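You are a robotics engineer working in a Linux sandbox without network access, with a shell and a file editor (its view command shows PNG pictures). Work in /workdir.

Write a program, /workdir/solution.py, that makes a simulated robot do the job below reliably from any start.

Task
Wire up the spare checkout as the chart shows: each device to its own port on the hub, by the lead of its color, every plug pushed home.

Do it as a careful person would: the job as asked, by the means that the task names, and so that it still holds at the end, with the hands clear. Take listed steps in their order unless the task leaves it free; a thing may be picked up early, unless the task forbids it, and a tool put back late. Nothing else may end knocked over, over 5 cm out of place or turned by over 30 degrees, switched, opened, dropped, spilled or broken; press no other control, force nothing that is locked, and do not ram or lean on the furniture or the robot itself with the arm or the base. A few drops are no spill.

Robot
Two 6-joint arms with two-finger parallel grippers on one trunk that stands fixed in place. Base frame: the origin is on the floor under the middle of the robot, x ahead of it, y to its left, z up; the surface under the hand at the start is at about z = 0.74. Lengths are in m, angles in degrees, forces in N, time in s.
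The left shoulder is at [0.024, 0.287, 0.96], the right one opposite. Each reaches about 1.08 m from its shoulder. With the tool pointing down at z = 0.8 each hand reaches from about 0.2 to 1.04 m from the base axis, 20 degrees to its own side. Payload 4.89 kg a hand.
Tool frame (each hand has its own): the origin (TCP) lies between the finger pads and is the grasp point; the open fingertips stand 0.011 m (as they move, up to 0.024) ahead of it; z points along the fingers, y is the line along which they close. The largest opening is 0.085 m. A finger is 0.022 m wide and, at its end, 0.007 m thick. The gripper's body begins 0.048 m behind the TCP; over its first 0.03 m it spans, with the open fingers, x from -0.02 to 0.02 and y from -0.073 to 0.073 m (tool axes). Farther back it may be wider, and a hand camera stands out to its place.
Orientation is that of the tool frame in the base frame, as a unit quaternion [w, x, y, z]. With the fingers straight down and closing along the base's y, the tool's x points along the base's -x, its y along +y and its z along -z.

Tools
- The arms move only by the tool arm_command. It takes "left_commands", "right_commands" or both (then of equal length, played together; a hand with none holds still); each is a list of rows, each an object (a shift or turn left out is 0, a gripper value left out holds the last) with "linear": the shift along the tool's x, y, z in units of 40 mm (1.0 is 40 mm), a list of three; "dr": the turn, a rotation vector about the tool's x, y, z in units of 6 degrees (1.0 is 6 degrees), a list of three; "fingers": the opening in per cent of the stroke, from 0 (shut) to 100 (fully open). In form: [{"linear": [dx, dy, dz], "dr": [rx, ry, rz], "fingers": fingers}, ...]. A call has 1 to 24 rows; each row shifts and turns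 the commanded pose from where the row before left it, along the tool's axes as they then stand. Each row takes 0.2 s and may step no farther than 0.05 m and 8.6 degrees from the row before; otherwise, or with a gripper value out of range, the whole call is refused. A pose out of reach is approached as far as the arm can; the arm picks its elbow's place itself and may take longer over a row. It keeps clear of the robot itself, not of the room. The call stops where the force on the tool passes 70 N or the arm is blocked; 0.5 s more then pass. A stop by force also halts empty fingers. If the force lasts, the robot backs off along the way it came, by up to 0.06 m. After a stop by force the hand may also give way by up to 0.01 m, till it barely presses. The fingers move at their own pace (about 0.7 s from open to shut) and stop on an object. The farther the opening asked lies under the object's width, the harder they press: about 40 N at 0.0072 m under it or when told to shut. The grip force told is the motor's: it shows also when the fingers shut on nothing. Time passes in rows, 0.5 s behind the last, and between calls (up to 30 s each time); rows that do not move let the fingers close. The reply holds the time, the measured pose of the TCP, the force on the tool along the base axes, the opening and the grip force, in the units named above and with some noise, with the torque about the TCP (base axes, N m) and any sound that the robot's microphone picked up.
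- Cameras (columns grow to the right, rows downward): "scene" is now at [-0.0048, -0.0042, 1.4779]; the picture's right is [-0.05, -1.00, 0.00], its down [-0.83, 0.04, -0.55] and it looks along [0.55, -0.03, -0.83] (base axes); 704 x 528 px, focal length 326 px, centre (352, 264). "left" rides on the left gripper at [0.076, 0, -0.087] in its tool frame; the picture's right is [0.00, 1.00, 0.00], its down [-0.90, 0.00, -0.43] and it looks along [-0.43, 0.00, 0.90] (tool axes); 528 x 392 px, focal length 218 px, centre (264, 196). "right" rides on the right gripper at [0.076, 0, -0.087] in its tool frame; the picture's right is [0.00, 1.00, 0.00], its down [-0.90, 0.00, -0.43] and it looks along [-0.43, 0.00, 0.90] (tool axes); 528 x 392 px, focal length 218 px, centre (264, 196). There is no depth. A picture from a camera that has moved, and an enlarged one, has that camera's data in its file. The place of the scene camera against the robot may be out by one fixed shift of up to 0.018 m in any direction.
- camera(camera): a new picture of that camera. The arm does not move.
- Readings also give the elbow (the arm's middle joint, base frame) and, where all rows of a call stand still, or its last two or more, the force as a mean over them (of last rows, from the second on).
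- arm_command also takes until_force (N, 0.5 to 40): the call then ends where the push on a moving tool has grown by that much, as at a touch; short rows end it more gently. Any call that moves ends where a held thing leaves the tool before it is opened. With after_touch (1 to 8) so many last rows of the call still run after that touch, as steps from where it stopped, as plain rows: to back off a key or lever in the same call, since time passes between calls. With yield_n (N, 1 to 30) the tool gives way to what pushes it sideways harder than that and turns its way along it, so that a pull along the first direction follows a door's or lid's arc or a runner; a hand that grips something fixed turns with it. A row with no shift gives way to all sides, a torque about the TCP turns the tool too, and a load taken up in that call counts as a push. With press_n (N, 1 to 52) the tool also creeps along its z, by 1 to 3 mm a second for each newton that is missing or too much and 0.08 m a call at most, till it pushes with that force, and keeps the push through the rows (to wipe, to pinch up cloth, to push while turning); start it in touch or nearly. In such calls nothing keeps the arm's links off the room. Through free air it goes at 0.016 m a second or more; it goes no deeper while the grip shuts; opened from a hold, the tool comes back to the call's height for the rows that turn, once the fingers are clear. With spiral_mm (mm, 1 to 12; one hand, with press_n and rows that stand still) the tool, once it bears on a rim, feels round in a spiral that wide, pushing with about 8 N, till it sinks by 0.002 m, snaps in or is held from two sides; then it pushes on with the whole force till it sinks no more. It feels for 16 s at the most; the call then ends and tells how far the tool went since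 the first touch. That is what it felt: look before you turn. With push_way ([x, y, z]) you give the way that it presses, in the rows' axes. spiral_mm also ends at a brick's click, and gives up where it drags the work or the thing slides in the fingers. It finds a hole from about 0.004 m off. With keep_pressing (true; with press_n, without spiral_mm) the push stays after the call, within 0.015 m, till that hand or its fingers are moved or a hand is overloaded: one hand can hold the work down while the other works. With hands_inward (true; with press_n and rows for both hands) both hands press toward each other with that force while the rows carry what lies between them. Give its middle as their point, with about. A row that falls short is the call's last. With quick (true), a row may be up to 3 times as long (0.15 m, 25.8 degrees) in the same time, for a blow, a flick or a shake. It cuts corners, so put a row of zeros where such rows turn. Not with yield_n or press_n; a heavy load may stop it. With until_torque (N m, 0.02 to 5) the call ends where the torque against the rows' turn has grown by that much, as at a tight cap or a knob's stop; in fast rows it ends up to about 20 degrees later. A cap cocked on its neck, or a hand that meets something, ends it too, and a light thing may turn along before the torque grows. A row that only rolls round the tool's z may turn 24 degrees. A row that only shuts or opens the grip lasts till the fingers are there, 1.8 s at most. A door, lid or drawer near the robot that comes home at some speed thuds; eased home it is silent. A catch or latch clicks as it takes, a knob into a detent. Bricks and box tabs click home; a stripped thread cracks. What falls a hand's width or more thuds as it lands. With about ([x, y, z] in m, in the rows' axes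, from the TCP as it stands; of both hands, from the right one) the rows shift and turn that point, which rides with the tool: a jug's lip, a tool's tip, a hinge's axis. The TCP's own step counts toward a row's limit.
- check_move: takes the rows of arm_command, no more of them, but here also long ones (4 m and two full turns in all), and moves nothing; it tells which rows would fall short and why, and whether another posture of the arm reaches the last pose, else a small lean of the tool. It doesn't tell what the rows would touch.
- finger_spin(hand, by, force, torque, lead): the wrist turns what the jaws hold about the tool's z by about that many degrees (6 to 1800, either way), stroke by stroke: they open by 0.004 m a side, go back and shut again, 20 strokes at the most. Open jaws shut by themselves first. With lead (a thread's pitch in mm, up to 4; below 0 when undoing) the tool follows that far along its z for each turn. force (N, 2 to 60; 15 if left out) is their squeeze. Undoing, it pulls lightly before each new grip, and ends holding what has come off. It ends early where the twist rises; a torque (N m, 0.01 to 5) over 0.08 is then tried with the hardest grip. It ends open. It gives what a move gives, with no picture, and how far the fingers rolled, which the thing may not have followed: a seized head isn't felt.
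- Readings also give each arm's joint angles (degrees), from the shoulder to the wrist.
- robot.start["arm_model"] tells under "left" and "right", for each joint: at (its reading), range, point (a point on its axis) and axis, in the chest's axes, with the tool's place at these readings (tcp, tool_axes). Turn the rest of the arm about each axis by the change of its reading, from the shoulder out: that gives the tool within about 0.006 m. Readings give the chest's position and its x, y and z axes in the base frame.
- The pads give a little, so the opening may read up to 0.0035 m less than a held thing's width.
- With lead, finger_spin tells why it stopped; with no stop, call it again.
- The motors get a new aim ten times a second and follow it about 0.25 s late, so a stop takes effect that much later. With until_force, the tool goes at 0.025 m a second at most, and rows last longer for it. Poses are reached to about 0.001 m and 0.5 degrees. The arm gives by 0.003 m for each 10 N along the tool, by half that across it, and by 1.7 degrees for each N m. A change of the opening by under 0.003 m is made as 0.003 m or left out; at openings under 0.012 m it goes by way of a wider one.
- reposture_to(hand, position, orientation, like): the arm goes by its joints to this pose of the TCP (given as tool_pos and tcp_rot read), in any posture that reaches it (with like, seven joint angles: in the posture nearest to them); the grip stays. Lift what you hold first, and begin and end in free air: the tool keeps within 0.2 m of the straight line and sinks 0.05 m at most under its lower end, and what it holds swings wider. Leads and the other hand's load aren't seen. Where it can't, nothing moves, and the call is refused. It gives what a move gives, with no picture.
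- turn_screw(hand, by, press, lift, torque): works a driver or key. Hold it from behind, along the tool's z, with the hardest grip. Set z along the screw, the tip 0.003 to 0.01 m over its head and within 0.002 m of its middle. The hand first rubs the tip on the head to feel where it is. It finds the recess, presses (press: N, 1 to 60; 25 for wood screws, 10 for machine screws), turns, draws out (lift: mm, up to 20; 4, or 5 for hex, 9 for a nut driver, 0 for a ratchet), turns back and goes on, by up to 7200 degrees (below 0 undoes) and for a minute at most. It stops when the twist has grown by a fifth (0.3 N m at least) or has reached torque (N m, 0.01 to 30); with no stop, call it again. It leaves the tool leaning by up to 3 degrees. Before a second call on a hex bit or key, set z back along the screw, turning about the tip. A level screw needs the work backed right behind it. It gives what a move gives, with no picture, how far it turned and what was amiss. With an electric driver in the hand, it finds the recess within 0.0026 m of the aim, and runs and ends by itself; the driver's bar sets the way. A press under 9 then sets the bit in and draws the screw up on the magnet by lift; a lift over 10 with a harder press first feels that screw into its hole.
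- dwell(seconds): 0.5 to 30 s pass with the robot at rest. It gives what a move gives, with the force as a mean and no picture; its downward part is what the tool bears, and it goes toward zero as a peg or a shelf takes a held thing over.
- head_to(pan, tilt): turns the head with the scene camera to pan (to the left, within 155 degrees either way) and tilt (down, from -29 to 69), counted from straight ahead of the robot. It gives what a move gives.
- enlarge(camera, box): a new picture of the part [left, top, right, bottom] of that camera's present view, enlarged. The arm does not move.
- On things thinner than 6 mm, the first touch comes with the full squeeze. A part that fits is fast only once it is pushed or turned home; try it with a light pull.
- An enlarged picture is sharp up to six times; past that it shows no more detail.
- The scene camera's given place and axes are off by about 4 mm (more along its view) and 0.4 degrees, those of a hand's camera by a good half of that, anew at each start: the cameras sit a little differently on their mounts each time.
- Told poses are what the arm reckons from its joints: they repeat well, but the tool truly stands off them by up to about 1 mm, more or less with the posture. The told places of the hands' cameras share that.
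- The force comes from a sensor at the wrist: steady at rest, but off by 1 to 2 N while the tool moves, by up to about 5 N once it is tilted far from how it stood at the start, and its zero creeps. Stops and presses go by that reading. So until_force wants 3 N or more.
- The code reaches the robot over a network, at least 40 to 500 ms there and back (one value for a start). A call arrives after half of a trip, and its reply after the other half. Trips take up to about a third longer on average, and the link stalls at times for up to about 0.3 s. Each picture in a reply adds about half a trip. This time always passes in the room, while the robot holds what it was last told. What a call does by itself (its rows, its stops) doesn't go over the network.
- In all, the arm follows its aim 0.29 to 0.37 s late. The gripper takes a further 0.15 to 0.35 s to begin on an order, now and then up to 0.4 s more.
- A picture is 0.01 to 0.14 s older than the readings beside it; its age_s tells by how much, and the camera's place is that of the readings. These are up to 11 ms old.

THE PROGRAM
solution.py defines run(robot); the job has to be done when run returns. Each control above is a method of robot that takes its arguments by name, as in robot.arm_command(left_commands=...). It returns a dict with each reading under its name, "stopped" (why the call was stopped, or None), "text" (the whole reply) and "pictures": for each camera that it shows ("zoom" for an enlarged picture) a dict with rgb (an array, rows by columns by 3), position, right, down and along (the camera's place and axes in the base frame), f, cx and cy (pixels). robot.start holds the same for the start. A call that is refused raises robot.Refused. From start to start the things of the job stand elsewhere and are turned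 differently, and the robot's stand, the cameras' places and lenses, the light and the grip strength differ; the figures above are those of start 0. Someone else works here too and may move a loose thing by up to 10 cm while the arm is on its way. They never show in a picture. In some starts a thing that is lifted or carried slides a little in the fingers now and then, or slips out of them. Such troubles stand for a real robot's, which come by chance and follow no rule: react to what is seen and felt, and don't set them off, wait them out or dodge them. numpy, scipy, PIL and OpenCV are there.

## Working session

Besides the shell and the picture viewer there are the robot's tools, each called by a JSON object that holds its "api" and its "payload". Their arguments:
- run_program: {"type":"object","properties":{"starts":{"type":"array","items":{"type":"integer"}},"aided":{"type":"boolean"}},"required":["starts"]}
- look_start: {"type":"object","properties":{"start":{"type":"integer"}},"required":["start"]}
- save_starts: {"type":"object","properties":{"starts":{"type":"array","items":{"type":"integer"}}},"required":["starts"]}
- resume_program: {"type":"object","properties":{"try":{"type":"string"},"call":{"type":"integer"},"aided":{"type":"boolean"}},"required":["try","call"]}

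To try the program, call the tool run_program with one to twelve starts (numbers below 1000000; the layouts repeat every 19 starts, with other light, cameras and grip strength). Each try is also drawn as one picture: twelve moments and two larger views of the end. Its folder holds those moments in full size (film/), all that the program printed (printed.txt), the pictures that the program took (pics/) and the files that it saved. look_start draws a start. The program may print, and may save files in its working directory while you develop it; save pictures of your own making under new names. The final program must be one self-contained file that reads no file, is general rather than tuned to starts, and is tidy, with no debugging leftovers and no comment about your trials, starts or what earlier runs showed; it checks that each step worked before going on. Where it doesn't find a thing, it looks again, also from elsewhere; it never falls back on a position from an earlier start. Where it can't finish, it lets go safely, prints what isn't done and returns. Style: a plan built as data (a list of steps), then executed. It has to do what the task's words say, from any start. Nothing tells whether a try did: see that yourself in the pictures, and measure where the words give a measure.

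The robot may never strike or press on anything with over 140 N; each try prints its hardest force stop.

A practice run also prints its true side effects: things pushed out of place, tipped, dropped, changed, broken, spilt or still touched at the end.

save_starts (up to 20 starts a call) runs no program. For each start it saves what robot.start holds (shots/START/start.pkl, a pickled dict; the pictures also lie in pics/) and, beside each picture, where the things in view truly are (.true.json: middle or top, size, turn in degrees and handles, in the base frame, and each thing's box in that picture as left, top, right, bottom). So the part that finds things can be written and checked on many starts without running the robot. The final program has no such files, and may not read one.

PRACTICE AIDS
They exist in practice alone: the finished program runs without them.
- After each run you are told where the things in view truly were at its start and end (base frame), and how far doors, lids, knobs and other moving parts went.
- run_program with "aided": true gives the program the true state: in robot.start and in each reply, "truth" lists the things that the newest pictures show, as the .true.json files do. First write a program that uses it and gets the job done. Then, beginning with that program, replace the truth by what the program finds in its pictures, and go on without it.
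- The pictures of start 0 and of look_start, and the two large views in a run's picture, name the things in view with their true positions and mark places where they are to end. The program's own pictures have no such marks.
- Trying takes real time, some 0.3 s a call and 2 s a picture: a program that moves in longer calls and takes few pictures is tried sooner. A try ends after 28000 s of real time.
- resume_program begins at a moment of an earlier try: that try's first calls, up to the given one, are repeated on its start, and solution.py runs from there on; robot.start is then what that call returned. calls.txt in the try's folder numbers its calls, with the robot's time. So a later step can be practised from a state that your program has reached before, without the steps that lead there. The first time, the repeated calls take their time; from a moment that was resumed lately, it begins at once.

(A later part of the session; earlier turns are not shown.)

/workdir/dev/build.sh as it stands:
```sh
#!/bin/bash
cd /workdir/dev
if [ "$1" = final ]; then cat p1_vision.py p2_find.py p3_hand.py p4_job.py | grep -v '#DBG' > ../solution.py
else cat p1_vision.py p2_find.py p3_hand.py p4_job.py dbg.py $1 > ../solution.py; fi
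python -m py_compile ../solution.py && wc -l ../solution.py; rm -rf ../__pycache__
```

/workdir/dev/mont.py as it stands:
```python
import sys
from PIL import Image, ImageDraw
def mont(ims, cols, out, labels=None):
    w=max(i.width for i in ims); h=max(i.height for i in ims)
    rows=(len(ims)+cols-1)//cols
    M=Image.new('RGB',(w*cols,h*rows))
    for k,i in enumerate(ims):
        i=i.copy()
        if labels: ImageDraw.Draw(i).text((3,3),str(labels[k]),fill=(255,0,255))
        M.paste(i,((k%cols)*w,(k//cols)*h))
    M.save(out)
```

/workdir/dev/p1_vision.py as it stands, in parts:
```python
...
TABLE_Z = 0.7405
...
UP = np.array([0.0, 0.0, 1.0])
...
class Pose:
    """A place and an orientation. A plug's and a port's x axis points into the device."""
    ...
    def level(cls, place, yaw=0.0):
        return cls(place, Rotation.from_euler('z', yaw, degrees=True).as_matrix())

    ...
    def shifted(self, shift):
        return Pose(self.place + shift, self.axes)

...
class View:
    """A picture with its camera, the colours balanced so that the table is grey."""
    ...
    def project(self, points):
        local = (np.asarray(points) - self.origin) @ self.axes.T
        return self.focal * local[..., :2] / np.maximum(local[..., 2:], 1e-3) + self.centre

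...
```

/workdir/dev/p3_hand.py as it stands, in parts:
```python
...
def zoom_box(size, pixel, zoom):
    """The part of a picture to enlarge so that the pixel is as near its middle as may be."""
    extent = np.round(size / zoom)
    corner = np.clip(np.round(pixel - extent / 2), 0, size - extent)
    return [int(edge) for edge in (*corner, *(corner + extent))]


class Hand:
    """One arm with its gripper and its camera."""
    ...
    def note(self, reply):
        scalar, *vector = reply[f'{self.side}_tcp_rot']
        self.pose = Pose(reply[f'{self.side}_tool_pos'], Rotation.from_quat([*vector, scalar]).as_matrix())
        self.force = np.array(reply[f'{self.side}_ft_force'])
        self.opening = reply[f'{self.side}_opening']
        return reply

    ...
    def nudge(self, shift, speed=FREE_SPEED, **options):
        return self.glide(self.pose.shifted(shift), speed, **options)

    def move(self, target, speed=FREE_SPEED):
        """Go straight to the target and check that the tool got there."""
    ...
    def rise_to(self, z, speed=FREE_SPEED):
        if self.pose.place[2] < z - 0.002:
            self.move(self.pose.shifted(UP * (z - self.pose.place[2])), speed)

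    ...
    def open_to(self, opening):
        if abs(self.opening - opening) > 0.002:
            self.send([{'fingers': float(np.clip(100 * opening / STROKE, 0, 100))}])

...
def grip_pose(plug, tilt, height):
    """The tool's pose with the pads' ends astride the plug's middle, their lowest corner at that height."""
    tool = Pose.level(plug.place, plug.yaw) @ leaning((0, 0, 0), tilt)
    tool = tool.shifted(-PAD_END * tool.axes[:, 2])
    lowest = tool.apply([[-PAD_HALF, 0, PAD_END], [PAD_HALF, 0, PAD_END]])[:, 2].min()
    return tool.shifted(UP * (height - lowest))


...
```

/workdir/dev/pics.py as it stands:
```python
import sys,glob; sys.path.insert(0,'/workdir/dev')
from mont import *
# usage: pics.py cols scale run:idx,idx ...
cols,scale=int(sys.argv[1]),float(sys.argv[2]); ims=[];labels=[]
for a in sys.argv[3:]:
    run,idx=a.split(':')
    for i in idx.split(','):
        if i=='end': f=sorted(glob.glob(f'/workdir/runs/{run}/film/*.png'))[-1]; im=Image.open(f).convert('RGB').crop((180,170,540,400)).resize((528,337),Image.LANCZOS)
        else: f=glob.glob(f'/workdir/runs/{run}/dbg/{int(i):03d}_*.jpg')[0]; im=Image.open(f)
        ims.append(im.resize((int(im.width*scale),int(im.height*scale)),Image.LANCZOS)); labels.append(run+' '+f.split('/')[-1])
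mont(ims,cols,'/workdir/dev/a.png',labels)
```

{"api": "run_program", "payload": {"starts": [22,28,30,31,34,35,36,37,24,27,29]}}

```text
start 22: the program ran to its end; ended at 595 s after 438 calls; force stops 0; side effects: none; picture: runs/010_start22/film.png
truly, at the start (base frame, m): green lead middle [0.406, 0.268, 0.743]; green plug middle [0.485, 0.179, 0.746], turned -112.0 degrees; green plug middle [0.525, 0.275, 0.746], turned -113.0 degrees; blue lead middle [0.354, 0.015, 0.744]; blue plug middle [0.422, -0.082, 0.746], turned -117.0 degrees; blue plug middle [0.474, 0.01, 0.746], turned -119.0 degrees; yellow lead middle [0.397, -0.083, 0.743]; yellow plug middle [0.507, -0.036, 0.747], turned -93.0 degrees; yellow plug middle [0.506, -0.14, 0.747], turned -92.0 degrees; red lead middle [0.429, -0.317, 0.743]; red plug middle [0.539, -0.271, 0.746], turned -93.0 degrees; red plug middle [0.534, -0.375, 0.746], turned -93.0 degrees; gumball refill jar middle [0.878, 0.41, 0.815], turned -102.0 degrees; globe middle [0.598, 0.505, 0.788], turned 90.0 degrees; center rod middle [0.633, 0.625, 0.799], turned 90.0 degrees; machine lid middle [0.448, 0.48, 0.755], turned 90.0 degrees
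truly, at the end (base frame, m): green lead middle [0.488, 0.157, 0.755]; green plug middle [0.582, 0.049, 0.772], turned -90.0 degrees; green plug middle [0.582, 0.265, 0.772], turned -90.0 degrees; blue lead middle [0.479, 0.075, 0.756]; blue plug middle [0.582, 0.003, 0.772], turned -90.0 degrees; blue plug middle [0.582, 0.146, 0.772], turned -90.0 degrees; yellow lead middle [0.479, -0.115, 0.755]; yellow plug middle [0.584, -0.043, 0.772], turned -90.0 degrees; yellow plug middle [0.585, -0.188, 0.772], turned -90.0 degrees; red lead middle [0.487, -0.196, 0.758]; red plug middle [0.582, -0.089, 0.772], turned -90.0 degrees; red plug middle [0.583, -0.303, 0.772], turned -90.0 degrees; machine lid middle [0.448, 0.48, 0.755], turned 90.0 degrees; globe middle [0.598, 0.505, 0.788], turned 90.0 degrees; sealing ring middle [0.393, 0.615, 0.746], turned 90.0 degrees; lock knob middle [0.513, 0.61, 0.75], turned 90.0 degrees
Done: all eight plugs are home.

start 28: the program ran to its end; ended at 850 s after 714 calls; force stops 0; side effects: none; picture: runs/010_start28/film.png
truly, at the start (base frame, m): green lead middle [0.377, 0.299, 0.743]; green plug middle [0.473, 0.229, 0.746], turned -100.0 degrees; green plug middle [0.491, 0.331, 0.746], turned -100.0 degrees; blue lead middle [0.335, 0.055, 0.743]; blue plug middle [0.425, -0.022, 0.746], turned -105.0 degrees; blue plug middle [0.451, 0.078, 0.746], turned -105.0 degrees; yellow lead middle [0.378, -0.179, 0.743]; yellow plug middle [0.458, -0.089, 0.747], turned -67.0 degrees; yellow plug middle [0.499, -0.184, 0.747], turned -67.0 degrees; red lead middle [0.403, -0.374, 0.743]; red plug middle [0.48, -0.283, 0.746], turned -66.0 degrees; red plug middle [0.522, -0.379, 0.746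], turned -66.0 degrees; wiring chart middle [0.809, -0.02, 0.873], turned -92.0 degrees; gumball refill jar middle [0.828, 0.41, 0.815], turned -102.0 degrees; globe middle [0.548, 0.505, 0.788], turned 90.0 degrees
truly, at the end (base frame, m): green lead middle [0.437, 0.157, 0.757]; green plug middle [0.532, 0.049, 0.772], turned -90.0 degrees; green plug middle [0.532, 0.265, 0.772], turned -90.0 degrees; blue lead middle [0.429, 0.075, 0.755]; blue plug middle [0.532, 0.003, 0.772], turned -90.0 degrees; blue plug middle [0.532, 0.146, 0.772], turned -90.0 degrees; yellow lead middle [0.429, -0.115, 0.755]; yellow plug middle [0.534, -0.043, 0.772], turned -90.0 degrees; yellow plug middle [0.534, -0.188, 0.772], turned -90.0 degrees; red lead middle [0.439, -0.196, 0.751]; red plug middle [0.532, -0.089, 0.772], turned -90.0 degrees; red plug middle [0.515, -0.348, 0.746], turned -139.0 degrees; machine lid middle [0.398, 0.48, 0.755], turned 90.0 degrees; globe middle [0.548, 0.505, 0.788], turned 90.0 degrees; lock knob middle [0.463, 0.61, 0.75], turned 90.0 degrees; sealing ring middle [0.343, 0.615, 0.746], turned 90.0 degrees
connect, attempt 1: something lies in the way of the fingers at the red plug
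connect, attempt 2: something lies in the way of the fingers at the red plug
connect, attempt 3: something lies in the way of the fingers at the red plug
connect, attempt 4: something lies in the way of the fingers at the red plug
connect, attempt 5: something lies in the way of the fingers at the red plug
connect, attempt 1: something lies in the way of the fingers at the red plug
connect, attempt 2: something lies in the way of the fingers at the red plug
connect, attempt 3: something lies in the way of the fingers at the red plug
connect, attempt 4: something lies in the way of the fingers at the red plug
connect, attempt 5: something lies in the way of the fingers at the red plug
connect, attempt 1: something lies in the way of the fingers at the red plug
connect, attempt 2: something lies in the way of the fingers at the red plug
connect, attempt 3: something lies in the way of the fingers at the red plug
connect, attempt 4: something lies in the way of the fingers at the red plug
connect, attempt 5: something lies in the way of the fingers at the red plug
Not done: no plug is home in the red port of the device.

start 30: the program ran to its end; ended at 519 s after 429 calls; force stops 0; side effects: none; picture: runs/010_start30/film.png
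truly, at the start (base frame, m): green lead middle [0.322, 0.311, 0.743]; green plug middle [0.394, 0.216, 0.746], turned -117.0 degrees; green plug middle [0.441, 0.308, 0.746], turned -117.0 degrees; blue lead middle [0.291, 0.065, 0.743]; blue plug middle [0.403, 0.024, 0.746], turned -84.0 degrees; blue plug middle [0.392, 0.128, 0.746], turned -84.0 degrees; yellow lead middle [0.33, -0.2, 0.743]; yellow plug middle [0.429, -0.131, 0.747], turned -80.0 degrees; yellow plug middle [0.446, -0.233, 0.747], turned -80.0 degrees; red lead middle [0.256, -0.293, 0.744]; red plug middle [0.347, -0.216, 0.746], turned -76.0 degrees; red plug middle [0.373, -0.317, 0.746], turned -76.0 degrees; wiring chart middle [0.744, -0.1, 0.873], turned -92.0 degrees; gumball refill jar middle [0.778, 0.41, 0.815], turned -102.0 degrees; globe middle [0.498, 0.505, 0.788], turned 90.0 degrees
truly, at the end (base frame, m): green lead middle [0.387, 0.157, 0.758]; green plug middle [0.482, 0.049, 0.772], turned -90.0 degrees; green plug middle [0.482, 0.265, 0.772], turned -89.0 degrees; blue lead middle [0.379, 0.076, 0.755]; blue plug middle [0.482, 0.003, 0.772], turned -90.0 degrees; blue plug middle [0.482, 0.146, 0.772], turned -90.0 degrees; yellow lead middle [0.384, -0.138, 0.757]; yellow plug middle [0.484, -0.043, 0.772], turned -90.0 degrees; yellow plug middle [0.484, -0.188, 0.772], turned -90.0 degrees; red lead middle [0.389, -0.183, 0.76]; red plug middle [0.482, -0.089, 0.772], turned -90.0 degrees; red plug middle [0.482, -0.303, 0.772], turned -91.0 degrees; globe middle [0.498, 0.505, 0.788], turned 90.0 degrees; machine lid middle [0.348, 0.48, 0.755], turned 90.0 degrees; center rod middle [0.533, 0.625, 0.799], turned 90.0 degrees; lock knob middle [0.413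, 0.61, 0.75], turned 90.0 degrees
Done: all eight plugs are home.

start 31: the program ran to its end; ended at 529 s after 442 calls; force stops 0; side effects: none; picture: runs/010_start31/film.png
truly, at the start (base frame, m): green lead middle [0.3, 0.07, 0.744]; green plug middle [0.418, 0.062, 0.746], turned -65.0 degrees; green plug middle [0.38, 0.158, 0.746], turned -69.0 degrees; blue lead middle [0.347, 0.068, 0.743]; blue plug middle [0.452, 0.009, 0.746], turned -91.0 degrees; blue plug middle [0.456, 0.119, 0.746], turned -92.0 degrees; yellow lead middle [0.365, -0.113, 0.743]; yellow plug middle [0.461, -0.04, 0.747], turned -79.0 degrees; yellow plug middle [0.482, -0.142, 0.747], turned -79.0 degrees; red lead middle [0.373, -0.321, 0.743]; red plug middle [0.481, -0.269, 0.746], turned -90.0 degrees; red plug middle [0.481, -0.373, 0.746], turned -90.0 degrees; wiring chart middle [0.793, -0.113, 0.873], turned -89.0 degrees; globe middle [0.548, 0.505, 0.788], turned 90.0 degrees; gumball refill jar middle [0.828, 0.41, 0.815], turned -102.0 degrees; machine lid middle [0.398, 0.48, 0.755], turned 90.0 degrees
truly, at the end (base frame, m): green lead middle [0.437, 0.156, 0.758]; green plug middle [0.532, 0.05, 0.772], turned -90.0 degrees; green plug middle [0.532, 0.265, 0.772], turned -89.0 degrees; blue lead middle [0.429, 0.077, 0.755]; blue plug middle [0.532, 0.003, 0.772], turned -90.0 degrees; blue plug middle [0.532, 0.146, 0.772], turned -90.0 degrees; yellow lead middle [0.429, -0.115, 0.755]; yellow plug middle [0.534, -0.043, 0.772], turned -89.0 degrees; yellow plug middle [0.535, -0.188, 0.772], turned -90.0 degrees; red lead middle [0.437, -0.196, 0.758]; red plug middle [0.532, -0.089, 0.772], turned -89.0 degrees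; red plug middle [0.533, -0.303, 0.772], turned -90.0 degrees; machine lid middle [0.398, 0.48, 0.755], turned 90.0 degrees; globe middle [0.548, 0.505, 0.788], turned 90.0 degrees; lock knob middle [0.463, 0.61, 0.75], turned 90.0 degrees; sealing ring middle [0.343, 0.615, 0.746], turned 90.0 degrees
Done: all eight plugs are home.

start 34: the program ran to its end; ended at 922 s after 761 calls; force stops 0; side effects: none; picture: runs/010_start34/film.png
truly, at the start (base frame, m): green lead middle [0.362, 0.194, 0.744]; green plug middle [0.48, 0.183, 0.746], turned -71.0 degrees; green plug middle [0.446, 0.281, 0.746], turned -69.0 degrees; blue lead middle [0.344, 0.128, 0.743]; blue plug middle [0.41, 0.029, 0.746], turned -121.0 degrees; blue plug middle [0.464, 0.117, 0.746], turned -119.0 degrees; yellow lead middle [0.358, -0.099, 0.743]; yellow plug middle [0.477, -0.08, 0.747], turned -107.0 degrees; yellow plug middle [0.447, -0.18, 0.747], turned -107.0 degrees; red lead middle [0.374, -0.261, 0.743]; red plug middle [0.493, -0.26, 0.746], turned -115.0 degrees; red plug middle [0.448, -0.354, 0.746], turned -115.0 degrees; wiring chart middle [0.795, -0.07, 0.873], turned -95.0 degrees; gumball refill jar middle [0.828, 0.41, 0.815], turned -102.0 degrees
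truly, at the end (base frame, m): green lead middle [0.436, 0.16, 0.756]; green plug middle [0.532, 0.05, 0.771], turned -94.0 degrees; green plug middle [0.532, 0.265, 0.772], turned -90.0 degrees; blue lead middle [0.431, 0.069, 0.754]; blue plug middle [0.531, 0.002, 0.772], turned -86.0 degrees; blue plug middle [0.496, 0.047, 0.775], turned -149.0 degrees; yellow lead middle [0.429, -0.115, 0.755]; yellow plug middle [0.534, -0.043, 0.772], turned -90.0 degrees; yellow plug middle [0.534, -0.188, 0.772], turned -90.0 degrees; red lead middle [0.437, -0.196, 0.759]; red plug middle [0.532, -0.089, 0.772], turned -89.0 degrees; red plug middle [0.532, -0.303, 0.772], turned -90.0 degrees; machine lid middle [0.398, 0.48, 0.755], turned 90.0 degrees; globe middle [0.548, 0.505, 0.788], turned 90.0 degrees; lock knob middle [0.463, 0.61, 0.75], turned 90.0 degrees; sealing ring middle [0.343, 0.615, 0.746], turned 90.0 degrees
connect, attempt 1: something lies in the way of the fingers at the blue plug
connect, attempt 2: something lies in the way of the fingers at the blue plug
connect, attempt 3: something lies in the way of the fingers at the blue plug
connect, attempt 4: something lies in the way of the fingers at the blue plug
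connect, attempt 5: something lies in the way of the fingers at the blue plug
connect, attempt 1: something lies in the way of the fingers at the blue plug
connect, attempt 2: the left hand stopped in row 6 (left hand): the held thing left the tool; the commanded pose is now the measured one
connect, attempt 3: the blue plug is no longer where it was seen
connect, attempt 4: the blue plug is no longer where it was seen
connect, attempt 5: the blue plug is no longer where it was seen
connect, attempt 1: the blue plug is no longer where it was seen
connect, attempt 2: the blue plug is no longer where it was seen
connect, attempt 3: the blue plug is no longer where it was seen
connect, attempt 4: the blue plug is no longer where it was seen
connect, attempt 5: the blue plug is no longer where it was seen
Not done: no plug is home in the blue port of the device.

start 35: the program ran to its end; ended at 516 s after 428 calls; force stops 0; side effects: none; picture: runs/010_start35/film.png
truly, at the start (base frame, m): green lead middle [0.311, 0.119, 0.744]; green plug middle [0.415, 0.049, 0.746], turned -101.0 degrees; green plug middle [0.419, 0.159, 0.746], turned -99.0 degrees; blue lead middle [0.377, 0.027, 0.743]; blue plug middle [0.494, 0.005, 0.746], turned -75.0 degrees; blue plug middle [0.467, 0.106, 0.746], turned -76.0 degrees; yellow lead middle [0.337, -0.089, 0.743]; yellow plug middle [0.447, -0.039, 0.747], turned -91.0 degrees; yellow plug middle [0.445, -0.143, 0.747], turned -91.0 degrees; red lead middle [0.354, -0.316, 0.743]; red plug middle [0.446, -0.242, 0.746], turned -77.0 degrees; red plug middle [0.47, -0.343, 0.746], turned -77.0 degrees; wiring chart middle [0.82, 0.061, 0.873], turned -88.0 degrees; globe middle [0.548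, 0.505, 0.788], turned 90.0 degrees
truly, at the end (base frame, m): green lead middle [0.437, 0.156, 0.758]; green plug middle [0.532, 0.049, 0.772], turned -90.0 degrees; green plug middle [0.532, 0.265, 0.772], turned -89.0 degrees; blue lead middle [0.429, 0.077, 0.755]; blue plug middle [0.532, 0.003, 0.772], turned -90.0 degrees; blue plug middle [0.532, 0.146, 0.772], turned -90.0 degrees; yellow lead middle [0.429, -0.116, 0.755]; yellow plug middle [0.534, -0.043, 0.772], turned -89.0 degrees; yellow plug middle [0.534, -0.188, 0.772], turned -90.0 degrees; red lead middle [0.437, -0.195, 0.758]; red plug middle [0.532, -0.089, 0.772], turned -90.0 degrees; red plug middle [0.532, -0.303, 0.772], turned -90.0 degrees; machine lid middle [0.398, 0.48, 0.755], turned 90.0 degrees; globe middle [0.548, 0.505, 0.788], turned 90.0 degrees; lock knob middle [0.463, 0.61, 0.75], turned 90.0 degrees; sealing ring middle [0.343, 0.615, 0.746], turned 90.0 degrees
Done: all eight plugs are home.

start 36: the program ran to its end; ended at 530 s after 437 calls; force stops 0; side effects: none; picture: runs/010_start36/film.png
truly, at the start (base frame, m): green lead middle [0.493, 0.124, 0.743]; green plug middle [0.61, 0.1, 0.746], turned -76.0 degrees; green plug middle [0.584, 0.201, 0.746], turned -76.0 degrees; blue lead middle [0.413, -0.037, 0.743]; blue plug middle [0.516, -0.096, 0.746], turned -94.0 degrees; blue plug middle [0.523, 0.008, 0.746], turned -94.0 degrees; yellow lead middle [0.452, -0.214, 0.743]; yellow plug middle [0.571, -0.194, 0.747], turned -106.0 degrees; yellow plug middle [0.543, -0.294, 0.747], turned -106.0 degrees; red lead middle [0.488, -0.395, 0.743]; red plug middle [0.592, -0.337, 0.746], turned -87.0 degrees; red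 plug middle [0.598, -0.441, 0.746], turned -87.0 degrees; machine lid middle [0.498, 0.38, 0.755], turned 90.0 degrees; globe middle [0.648, 0.405, 0.788], turned 90.0 degrees
truly, at the end (base frame, m): green lead middle [0.537, 0.057, 0.758]; green plug middle [0.632, -0.051, 0.772], turned -90.0 degrees; green plug middle [0.632, 0.165, 0.772], turned -90.0 degrees; blue lead middle [0.529, -0.025, 0.755]; blue plug middle [0.632, -0.097, 0.772], turned -90.0 degrees; blue plug middle [0.632, 0.046, 0.772], turned -90.0 degrees; yellow lead middle [0.529, -0.215, 0.755]; yellow plug middle [0.635, -0.143, 0.772], turned -90.0 degrees; yellow plug middle [0.635, -0.288, 0.772], turned -90.0 degrees; red lead middle [0.537, -0.295, 0.758]; red plug middle [0.633, -0.189, 0.772], turned -90.0 degrees; red plug middle [0.633, -0.403, 0.772], turned -90.0 degrees; machine lid middle [0.498, 0.38, 0.755], turned 90.0 degrees; sealing ring middle [0.443, 0.515, 0.746], turned 90.0 degrees; globe middle [0.648, 0.405, 0.788], turned 90.0 degrees; lock knob middle [0.563, 0.51, 0.75], turned 90.0 degrees
Done: all eight plugs are home.

start 37: the program ran to its end; ended at 462 s after 442 calls; force stops 0; side effects: none; picture: runs/010_start37/film.png
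truly, at the start (base frame, m): green lead middle [0.358, 0.28, 0.743]; green plug middle [0.443, 0.197, 0.746], turned -108.0 degrees; green plug middle [0.476, 0.296, 0.746], turned -108.0 degrees; blue lead middle [0.348, 0.068, 0.743]; blue plug middle [0.441, -0.006, 0.746], turned -103.0 degrees; blue plug middle [0.464, 0.095, 0.746], turned -103.0 degrees; yellow lead middle [0.368, -0.176, 0.743]; yellow plug middle [0.441, -0.08, 0.747], turned -63.0 degrees; yellow plug middle [0.488, -0.172, 0.747], turned -63.0 degrees; red lead middle [0.4, -0.337, 0.743]; red plug middle [0.508, -0.285, 0.746], turned -90.0 degrees; red plug middle [0.507, -0.389, 0.746], turned -90.0 degrees; gumball refill jar middle [0.828, 0.41, 0.815], turned -102.0 degrees; globe middle [0.548, 0.505, 0.788], turned 90.0 degrees; wiring chart middle [0.797, -0.048, 0.873], turned -88.0 degrees; center rod middle [0.583, 0.625, 0.799], turned 90.0 degrees
truly, at the end (base frame, m): green lead middle [0.437, 0.157, 0.758]; green plug middle [0.532, 0.049, 0.772], turned -90.0 degrees; green plug middle [0.532, 0.265, 0.772], turned -90.0 degrees; blue lead middle [0.429, 0.075, 0.755]; blue plug middle [0.532, 0.003, 0.772], turned -90.0 degrees; blue plug middle [0.532, 0.146, 0.772], turned -90.0 degrees; yellow lead middle [0.429, -0.115, 0.755]; yellow plug middle [0.534, -0.043, 0.772], turned -90.0 degrees; yellow plug middle [0.535, -0.188, 0.772], turned -90.0 degrees; red lead middle [0.437, -0.196, 0.758]; red plug middle [0.532, -0.089, 0.772], turned -90.0 degrees; red plug middle [0.533, -0.303, 0.772], turned -90.0 degrees; machine lid middle [0.398, 0.48, 0.755], turned 90.0 degrees; globe middle [0.548, 0.505, 0.788], turned 90.0 degrees; lock knob middle [0.463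, 0.61, 0.75], turned 90.0 degrees; sealing ring middle [0.343, 0.615, 0.746], turned 90.0 degrees
Done: all eight plugs are home.

start 24: the program ran to its end; ended at 1182 s after 808 calls; force stops 0; side effects: none; picture: runs/010_start24/film.png
truly, at the start (base frame, m): green lead middle [0.366, 0.143, 0.743]; green plug middle [0.455, 0.064, 0.746], turned -105.0 degrees; green plug middle [0.483, 0.165, 0.746], turned -105.0 degrees; blue lead middle [0.309, -0.014, 0.743]; blue plug middle [0.379, -0.111, 0.746], turned -118.0 degrees; blue plug middle [0.428, -0.019, 0.746], turned -118.0 degrees; yellow lead middle [0.386, -0.055, 0.748]; yellow plug middle [0.503, -0.043, 0.747], turned -110.0 degrees; yellow plug middle [0.467, -0.141, 0.747], turned -110.0 degrees; red lead middle [0.365, -0.243, 0.743]; red plug middle [0.479, -0.206, 0.746], turned -98.0 degrees; red plug middle [0.465, -0.309, 0.746], turned -98.0 degrees; wiring chart middle [0.807, 0.06, 0.873], turned -96.0 degrees
truly, at the end (base frame, m): green lead middle [0.438, 0.157, 0.755]; green plug middle [0.532, 0.049, 0.772], turned -90.0 degrees; green plug middle [0.532, 0.265, 0.772], turned -90.0 degrees; blue lead middle [0.395, 0.067, 0.749]; blue plug middle [0.396, -0.103, 0.746], turned -165.0 degrees; blue plug middle [0.532, 0.146, 0.772], turned -90.0 degrees; yellow lead middle [0.431, -0.116, 0.762]; yellow plug middle [0.534, -0.043, 0.772], turned -90.0 degrees; yellow plug middle [0.535, -0.188, 0.772], turned -90.0 degrees; red lead middle [0.436, -0.196, 0.762]; red plug middle [0.532, -0.089, 0.772], turned -90.0 degrees; red plug middle [0.533, -0.303, 0.772], turned -90.0 degrees; machine lid middle [0.398, 0.48, 0.755], turned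 90.0 degrees; globe middle [0.548, 0.505, 0.788], turned 90.0 degrees; lock knob middle [0.463, 0.61, 0.75], turned 90.0 degrees; sealing ring middle [0.343, 0.615, 0.746], turned 90.0 degrees
connect, attempt 1: another cord is caught in the fingers with the blue plug
connect, attempt 2: another cord is caught in the fingers with the blue plug
connect, attempt 3: another cord is caught in the fingers with the blue plug
connect, attempt 4: another cord is caught in the fingers with the blue plug
connect, attempt 5: another cord is caught in the fingers with the blue plug
connect, attempt 1: another cord is caught in the fingers with the blue plug
connect, attempt 2: another cord is caught in the fingers with the blue plug
connect, attempt 3: another cord is caught in the fingers with the blue plug
connect, attempt 4: another cord is caught in the fingers with the blue plug
connect, attempt 5: another cord is caught in the fingers with the blue plug
connect, attempt 1: another cord is caught in the fingers with the blue plug
connect, attempt 2: another cord is caught in the fingers with the blue plug
connect, attempt 3: another cord is caught in the fingers with the blue plug
connect, attempt 4: another cord is caught in the fingers with the blue plug
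connect, attempt 5: another cord is caught in the fingers with the blue plug
Not done: no plug is home in the blue port of the hub.

start 27: the program ran to its end; ended at 537 s after 454 calls; force stops 0; side effects: none; picture: runs/010_start27/film.png
truly, at the start (base frame, m): green lead middle [0.388, 0.205, 0.743]; green plug middle [0.482, 0.131, 0.746], turned -102.0 degrees; green plug middle [0.504, 0.232, 0.746], turned -102.0 degrees; blue lead middle [0.39, 0.058, 0.744]; blue plug middle [0.475, -0.024, 0.746], turned -107.0 degrees; blue plug middle [0.508, 0.075, 0.746], turned -108.0 degrees; yellow lead middle [0.379, -0.031, 0.743]; yellow plug middle [0.483, 0.023, 0.747], turned -94.0 degrees; yellow plug middle [0.493, -0.084, 0.747], turned -90.0 degrees; red lead middle [0.347, -0.316, 0.743]; red plug middle [0.463, -0.288, 0.746], turned -102.0 degrees; red plug middle [0.441, -0.39, 0.746], turned -102.0 degrees; gumball refill jar middle [0.878, 0.36, 0.815], turned -102.0 degrees; globe middle [0.598, 0.455, 0.788], turned 90.0 degrees; wiring chart middle [0.84, -0.123, 0.873], turned -94.0 degrees; machine lid middle [0.448, 0.43, 0.755], turned 90.0 degrees
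truly, at the end (base frame, m): green lead middle [0.487, 0.107, 0.756]; green plug middle [0.582, -0.001, 0.772], turned -91.0 degrees; green plug middle [0.582, 0.215, 0.772], turned -89.0 degrees; blue lead middle [0.483, 0.004, 0.755]; blue plug middle [0.582, -0.047, 0.772], turned -90.0 degrees; blue plug middle [0.582, 0.096, 0.772], turned -90.0 degrees; yellow lead middle [0.487, -0.138, 0.757]; yellow plug middle [0.584, -0.093, 0.772], turned -90.0 degrees; yellow plug middle [0.585, -0.238, 0.772], turned -90.0 degrees; red lead middle [0.488, -0.246, 0.755]; red plug middle [0.583, -0.139, 0.772], turned -90.0 degrees; red plug middle [0.583, -0.353, 0.772], turned -90.0 degrees; machine lid middle [0.448, 0.43, 0.755], turned 90.0 degrees; globe middle [0.598, 0.455, 0.788], turned 90.0 degrees; sealing ring middle [0.393, 0.565, 0.746], turned 90.0 degrees; lock knob middle [0.513, 0.56, 0.75], turned 90.0 degrees
Done: all eight plugs are home.

start 29: the program ran to its end; ended at 579 s after 437 calls; force stops 0; side effects: none; picture: runs/010_start29/film.png
truly, at the start (base frame, m): green lead middle [0.346, 0.083, 0.74]; green plug middle [0.465, 0.076, 0.746], turned -68.0 degrees; green plug middle [0.425, 0.172, 0.746], turned -67.0 degrees; blue lead middle [0.495, 0.045, 0.743]; blue plug middle [0.605, -0.001, 0.746], turned -87.0 degrees; blue plug middle [0.599, 0.103, 0.746], turned -87.0 degrees; yellow lead middle [0.412, -0.062, 0.743]; yellow plug middle [0.53, -0.037, 0.747], turned -103.0 degrees; yellow plug middle [0.506, -0.138, 0.747], turned -103.0 degrees; red lead middle [0.478, -0.268, 0.743]; red plug middle [0.574, -0.197, 0.746], turned -79.0 degrees; red plug middle [0.594, -0.299, 0.746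], turned -79.0 degrees; machine lid middle [0.498, 0.48, 0.755], turned 90.0 degrees; globe middle [0.648, 0.505, 0.788], turned 90.0 degrees; wiring chart middle [0.909, -0.073, 0.873], turned -87.0 degrees
truly, at the end (base frame, m): green lead middle [0.537, 0.157, 0.758]; green plug middle [0.632, 0.049, 0.772], turned -90.0 degrees; green plug middle [0.632, 0.265, 0.772], turned -90.0 degrees; blue lead middle [0.529, 0.077, 0.755]; blue plug middle [0.632, 0.003, 0.772], turned -90.0 degrees; blue plug middle [0.632, 0.146, 0.772], turned -90.0 degrees; yellow lead middle [0.529, -0.119, 0.755]; yellow plug middle [0.634, -0.043, 0.772], turned -90.0 degrees; yellow plug middle [0.634, -0.188, 0.772], turned -90.0 degrees; red lead middle [0.537, -0.195, 0.758]; red plug middle [0.632, -0.089, 0.772], turned -90.0 degrees; red plug middle [0.632, -0.303, 0.772], turned -90.0 degrees; machine lid middle [0.498, 0.48, 0.755], turned 90.0 degrees; globe middle [0.648, 0.505, 0.788], turned 90.0 degrees; sealing ring middle [0.443, 0.615, 0.746], turned 90.0 degrees; lock knob middle [0.563, 0.61, 0.75], turned 90.0 degrees
Done: all eight plugs are home.
```

```bash
cd /workdir; for s in 28 34 24; do echo "== $s"; grep -E 'crossings|order' runs/010_start$s/dbg.txt | head -9 | cut -c1-200 | sed 's/np.int64//g; s/  order the //; s/ port of the//' | tr '\n' ';'; echo; n=$(grep -n TROUBLE runs/010_start$s/dbg.txt | head -1 | cut -d: -f1); sed -n "$((n-9)),$((n))p" runs/010_start$s/dbg.txt | grep -v '^    tip' | cut -c1-170; done; grep -n -B12 -A10 'left the tool' runs/010_start34/dbg.txt | cut -c1-170 | head -40
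```

```text
== 28
crossings {};blue device 0;blue hub 0;green device 7.289e-20;green hub 4.188e-05;yellow hub 0.0001321;yellow device 3.558e-17;red hub 6.068e-05;red device 1.904e-18;
    ease [-6.39 0.86 -1.60] [528.4 -88.6 793.6 | -179.9 14.8 179.7]
    ease [-3.09 1.23 -2.40] [528.4 -88.6 793.5 | -179.9 14.9 179.7]
  in port the red port of the hub [0.15 0.33 0.01 0.16 0.23 -0.26] 0.9554 <47>
STEP connect the red port of the device 1
  loose red (([518.9 -349.2 746.5 | 0.0 0.0 -45.0] 0.9507))
 <48>
examine red [516.6 -348.7 747.3 | -0.4 -0.2 -49.3] 1 <49>
  stopped: stopped in row 6 (right hand): the force on the tool changed by as much as was asked; the commanded pose now l [512.8 -344.2 776.7 | -180.0 15.1 130.8] [1.40 0
  down [-2.89 0.43 -10.14 0.05 0.11 -0.01] [1.50 0.10 0.20]
TROUBLE something lies in the way of the fingers at the red plug
== 34
crossings {('green', 'blue'): (56), ('blue', 'green'): (42)};yellow hub 0;yellow device 0;red hub 0.003599;red device 1.242e-14;green device 1.748e-55;green hub 1.1e-27;blue device 0.05928;blue hub 0.0625;
    ease [-8.30 -0.11 -0.00] [527.0 49.2 793.5 | -179.8 15.7 179.4]
    ease [-2.60 -1.00 -0.90] [526.9 49.2 793.4 | -179.8 15.9 179.4]
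  in port the green port of the hub [0.29 -0.16 0.01 -0.07 0.30 -0.30] 0.9545 <40>
STEP connect the blue port of the device 1
  loose blue (([507.1 28.6 746.5 | 0.0 0.0 -30.0] 0.9073) ([411.1 25.6 746.5 | 0.0 0.0 -22.5] 0.8843))
 <41>
examine blue [503.1 29.4 747.4 | -0.2 6.6 -32.1] 1 <42>
  stopped: stopped in row 6 (left hand): the force on the tool changed by as much as was asked; the commanded pose now li [500.2 31.2 776.7 | 179.7 8.5 147.7] [-0.10 0.50
  down [-1.93 0.15 -10.99 -0.29 -0.15 0.18] [0.20 0.30 0.40]
TROUBLE something lies in the way of the fingers at the blue plug
== 24
crossings {('yellow', 'blue'): (207)};yellow hub 0;red hub 0.0004032;yellow device 0.1685;red device 4.822e-08;green device 6.513e-23;green hub 3.128e-07;blue device 0.21;blue hub 1.028;
STEP connect the blue port of the hub 1
  loose blue (([386.4 -109.0 746.5 | 0.0 0.0 -67.5] 0.6409))
 <46>
examine blue [384.2 -108.8 746.1 | -0.1 0.4 -72.4] 0.9159 <47>
  covered 0.2472
  down [-0.31 -0.23 -0.01 0.16 -0.19 0.06] [-0.70 -0.70 0.30]
  shut 0.018 [-0.80 -0.60 0.20]
  in hand [-0.36 -0.42 0.73 -0.13 0.70 -0.31] 0.9014 <48>
  covered 0.2269
TROUBLE another cord is caught in the fingers with the blue plug
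321-  in port the green port of the hub [0.49 0.32 0.01 0.17 0.45 0.08] 0.9549 <70>
322-STEP connect the blue port of the device 2
323-  loose blue (([500.1 10.6 746.5 | 0.0 0.0 -52.5] 0.852))
324- <71>
325-examine blue [498.4 13.5 748.7 | -1.2 11.0 -46.2] 0.871 <72>
326-  stopped: stopped in row 8 (left hand): the force on the tool changed by as much as was asked; the commanded pose now li [497.6 14.7 770.1 | 179.8 4.2 133.6] [0.90 0
327-  down [-0.56 0.24 -3.83 -0.15 -0.14 0.20] [0.10 0.20 0.30]
328-  shut 0.018 [-0.70 0.70 -0.20]
329-  in hand [-0.15 -0.12 0.47 1.24 -1.64 -0.06] 0.7571 <73>
330-  in hand [-0.41 -0.13 0.71 1.24 -1.35 -0.05] 0.7714 <74>
331-  in hand [0.07 -0.11 0.28 1.26 -1.88 -0.09] 0.7794 <75>
332-  in hand [0.02 -0.12 0.32 1.27 -1.85 -0.07] 0.7826 <76>
333:  stopped: stopped in row 6 (left hand): the held thing left the tool; the commanded pose is now the measured one [503.2 98.3 816.5 | 178.8 10.0 162.6] [1.10 0.10 0.0
334:TROUBLE the left hand stopped in row 6 (left hand): the held thing left the tool; the commanded pose is now the measured one
335-STEP connect the blue port of the device 3
336-  loose blue (([509.1 53.6 746.5 | 0.0 0.0 -60.0] 0.9572))
337- <77>
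338-examine blue [524.1 47.5 746.1 | 2.8 -3.4 -64.6] 0.4086 <78>
339-examine failed <79>
340-TROUBLE the blue plug is no longer where it was seen
341-STEP connect the blue port of the device 4
342-  loose blue (([509.1 49.6 746.5 | 0.0 0.0 -60.0] 0.9693))
343- <80>
344-examine blue [524.2 48.9 746.1 | 3.0 -2.9 -64.4] 0.4022 <81>
```

```bash
cd /workdir; python dev/pics.py 3 0.9 010_start28:48,49 010_start34:41,42,77,78 010_start24:46,47,48
```

```text
(no output)
```

View /workdir/dev/a.png

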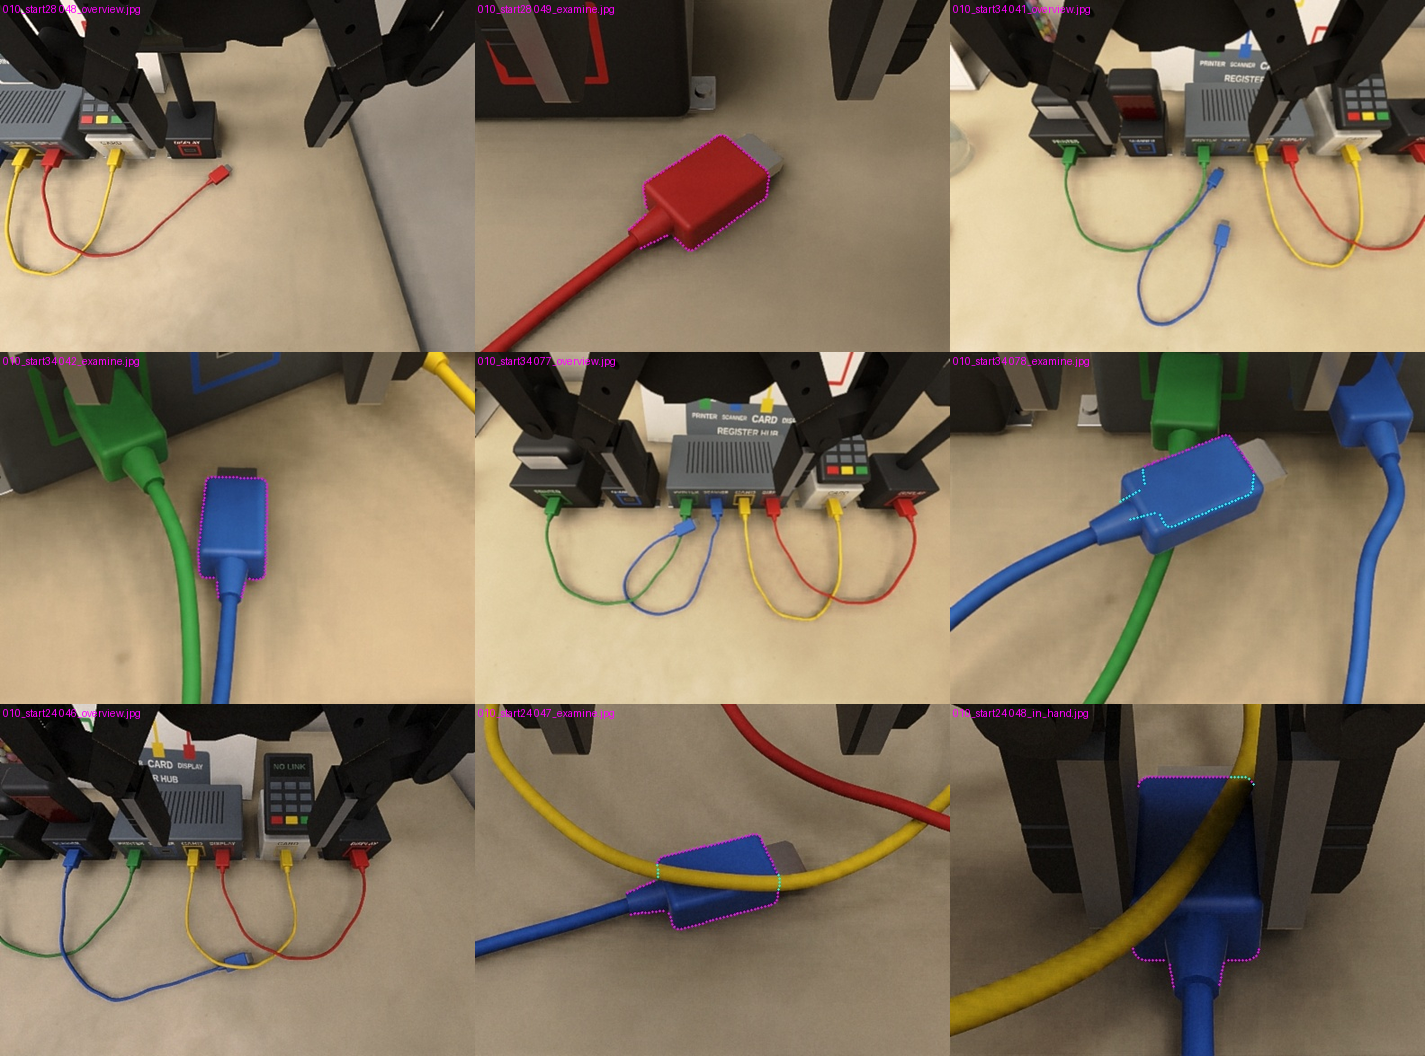

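```bash
cd /workdir; grep -n 'stopped' runs/010_start28/calls.txt | head -3 | cut -c1-250; head -3 runs/010_start28/calls.txt | cut -c1-200; grep -n 'until_force' runs/010_start28/calls.txt | cut -c1-60 | head -12; grep -n 'until_force' runs/010_start34/calls.txt | cut -c1-60 | sed -n 6,16p;  grep -n 'until_force' runs/010_start24/calls.txt | cut -c1-60 | sed -n 7,10p; sed -n 385,402p runs/010_start28/calls.txt | cut -c1-150
```

```text
1 1.1 s arm_command
2 3.5 s arm_command
3 4.6 s arm_command
385 432.1 s dwell
386 433.3 s dwell
387 434.9 s arm_command
388 437.2 s arm_command
389 439.0 s arm_command
390 440.2 s dwell
391 440.3 s enlarge
392 441.4 s check_move
393 443.4 s arm_command
394 444.9 s arm_command
395 446.1 s dwell
396 446.3 s enlarge
397 446.7 s check_move
398 449.0 s arm_command
399 450.4 s arm_command
400 452.5 s arm_command
401 453.5 s arm_command
402 454.7 s dwell
```

```bash
cd /workdir; sed -n 300,386p runs/010_start28/calls.txt | awk '{printf "%s:%s ",$1,substr($4,1,5)}'; echo; cat > dev/x_probe.py <<'E'

def run(robot):
    hand = Hand(robot, 'right')
    hand.rise_to(0.83)
    hand.open_to(0.03)
    plug = Pose.level([0.5166, -0.3487, 0.7473], -49.3)
    low = grip_pose(plug, 15, TABLE_Z + 0.0012)
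    hand.move(low.shifted(UP * 0.022))
    for k in range(12):
        hand.nudge(-UP * 0.0015); r = hand.note(robot.dwell(seconds=0.5))
        print(hand.pose.place, r['right_ft_force'], r['right_torque'])
        if hand.force[2] > 5: break
    left = Hand(robot, 'left')
    v = View(robot.camera(camera='scene')['pictures']['scene'], np.ones(3))
    p = robot.enlarge(camera='scene', box=zoom_box(v.size, v.project([0.54, -0.32, 0.8]), 5))['pictures']['zoom']
    cv2.imwrite('probe_scene.png', p['rgb'][..., ::-1])
    cv2.imwrite('probe_hand.png', robot.camera(camera='right')['pictures']['right']['rgb'][::-1, ::-1, ::-1])
E
dev/build.sh x_probe.py
```

```text
300:arm_c 301:arm_c 302:arm_c 303:arm_c 304:arm_c 305:arm_c 306:arm_c 307:arm_c 308:arm_c 309:dwell 310:enlar 311:arm_c 312:arm_c 313:arm_c 314:dwell 315:enlar 316:check 317:arm_c 318:arm_c 319:dwell 320:enlar 321:check 322:arm_c 323:arm_c 324:arm_c 325:arm_c 326:dwell 327:enlar 328:arm_c 329:arm_c 330:arm_c 331:dwell 332:enlar 333:arm_c 334:arm_c 335:arm_c 336:arm_c 337:arm_c 338:arm_c 339:arm_c 340:arm_c 341:arm_c 342:arm_c 343:arm_c 344:arm_c 345:arm_c 346:arm_c 347:arm_c 348:arm_c 349:arm_c 350:arm_c 351:dwell 352:enlar 353:arm_c 354:arm_c 355:arm_c 356:dwell 357:enlar 358:check 359:arm_c 360:arm_c 361:dwell 362:enlar 363:check 364:arm_c 365:arm_c 366:arm_c 367:arm_c 368:dwell 369:dwell 370:arm_c 371:arm_c 372:arm_c 373:dwell 374:enlar 375:check 376:arm_c 377:arm_c 378:dwell 379:enlar 380:check 381:arm_c 382:arm_c 383:arm_c 384:arm_c 385:dwell 386:dwell 
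1049 ../solution.py
```

{"api": "resume_program", "payload": {"try": "010_start28", "call": 396}}

```text
start 28: the program ran to its end; ended at 473 s after 26 calls; force stops 0; side effects: none; picture: runs/011_start28/film.png
truly, at the start (base frame, m): green lead middle [0.377, 0.299, 0.743]; green plug middle [0.473, 0.229, 0.746], turned -100.0 degrees; green plug middle [0.491, 0.331, 0.746], turned -100.0 degrees; blue lead middle [0.335, 0.055, 0.743]; blue plug middle [0.425, -0.022, 0.746], turned -105.0 degrees; blue plug middle [0.451, 0.078, 0.746], turned -105.0 degrees; yellow lead middle [0.378, -0.179, 0.743]; yellow plug middle [0.458, -0.089, 0.747], turned -67.0 degrees; yellow plug middle [0.499, -0.184, 0.747], turned -67.0 degrees; red lead middle [0.403, -0.374, 0.743]; red plug middle [0.48, -0.283, 0.746], turned -66.0 degrees; red plug middle [0.522, -0.379, 0.746], turned -66.0 degrees; wiring chart middle [0.809, -0.02, 0.873], turned -92.0 degrees; gumball refill jar middle [0.828, 0.41, 0.815], turned -102.0 degrees; globe middle [0.548, 0.505, 0.788], turned 90.0 degrees
truly, at the end (base frame, m): green lead middle [0.437, 0.157, 0.757]; green plug middle [0.532, 0.049, 0.772], turned -90.0 degrees; green plug middle [0.532, 0.265, 0.772], turned -90.0 degrees; blue lead middle [0.429, 0.075, 0.755]; blue plug middle [0.532, 0.003, 0.772], turned -90.0 degrees; blue plug middle [0.532, 0.146, 0.772], turned -90.0 degrees; yellow lead middle [0.429, -0.115, 0.755]; yellow plug middle [0.534, -0.043, 0.772], turned -90.0 degrees; yellow plug middle [0.534, -0.188, 0.772], turned -90.0 degrees; red lead middle [0.439, -0.196, 0.751]; red plug middle [0.532, -0.089, 0.772], turned -90.0 degrees; red plug middle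 [0.515, -0.348, 0.746], turned -139.0 degrees; machine lid middle [0.398, 0.48, 0.755], turned 90.0 degrees; globe middle [0.548, 0.505, 0.788], turned 90.0 degrees; lock knob middle [0.463, 0.61, 0.75], turned 90.0 degrees; sealing ring middle [0.343, 0.615, 0.746], turned 90.0 degrees
[ 0.5124 -0.344   0.7882] [1.2, -0.1, 0.1] [0.01, 0.19, 0.0]
[ 0.5122 -0.3438  0.7859] [0.9, 0.3, 0.3] [-0.04, 0.14, 0.0]
[ 0.5124 -0.3439  0.7849] [1.1, 0.3, 0.1] [-0.03, 0.17, 0.0]
[ 0.5123 -0.3438  0.7831] [1.2, -0.1, 0.4] [0.03, 0.19, 0.0]
[ 0.5126 -0.3439  0.7822] [1.1, 0.1, 0.1] [-0.03, 0.16, 0.0]
[ 0.5125 -0.344   0.7801] [1.2, 0.3, 0.4] [-0.04, 0.17, -0.02]
[ 0.5125 -0.3437  0.7793] [1.0, 0.4, 0.6] [-0.06, 0.17, -0.01]
[ 0.5126 -0.3439  0.7775] [1.2, 0.4, 0.4] [-0.06, 0.17, -0.03]
[ 0.5123 -0.3437  0.7764] [0.7, -0.3, 2.2] [0.01, 0.09, -0.03]
[ 0.5124 -0.3436  0.7762] [0.2, -0.4, 5.3] [0.05, 0.0, -0.03]
```

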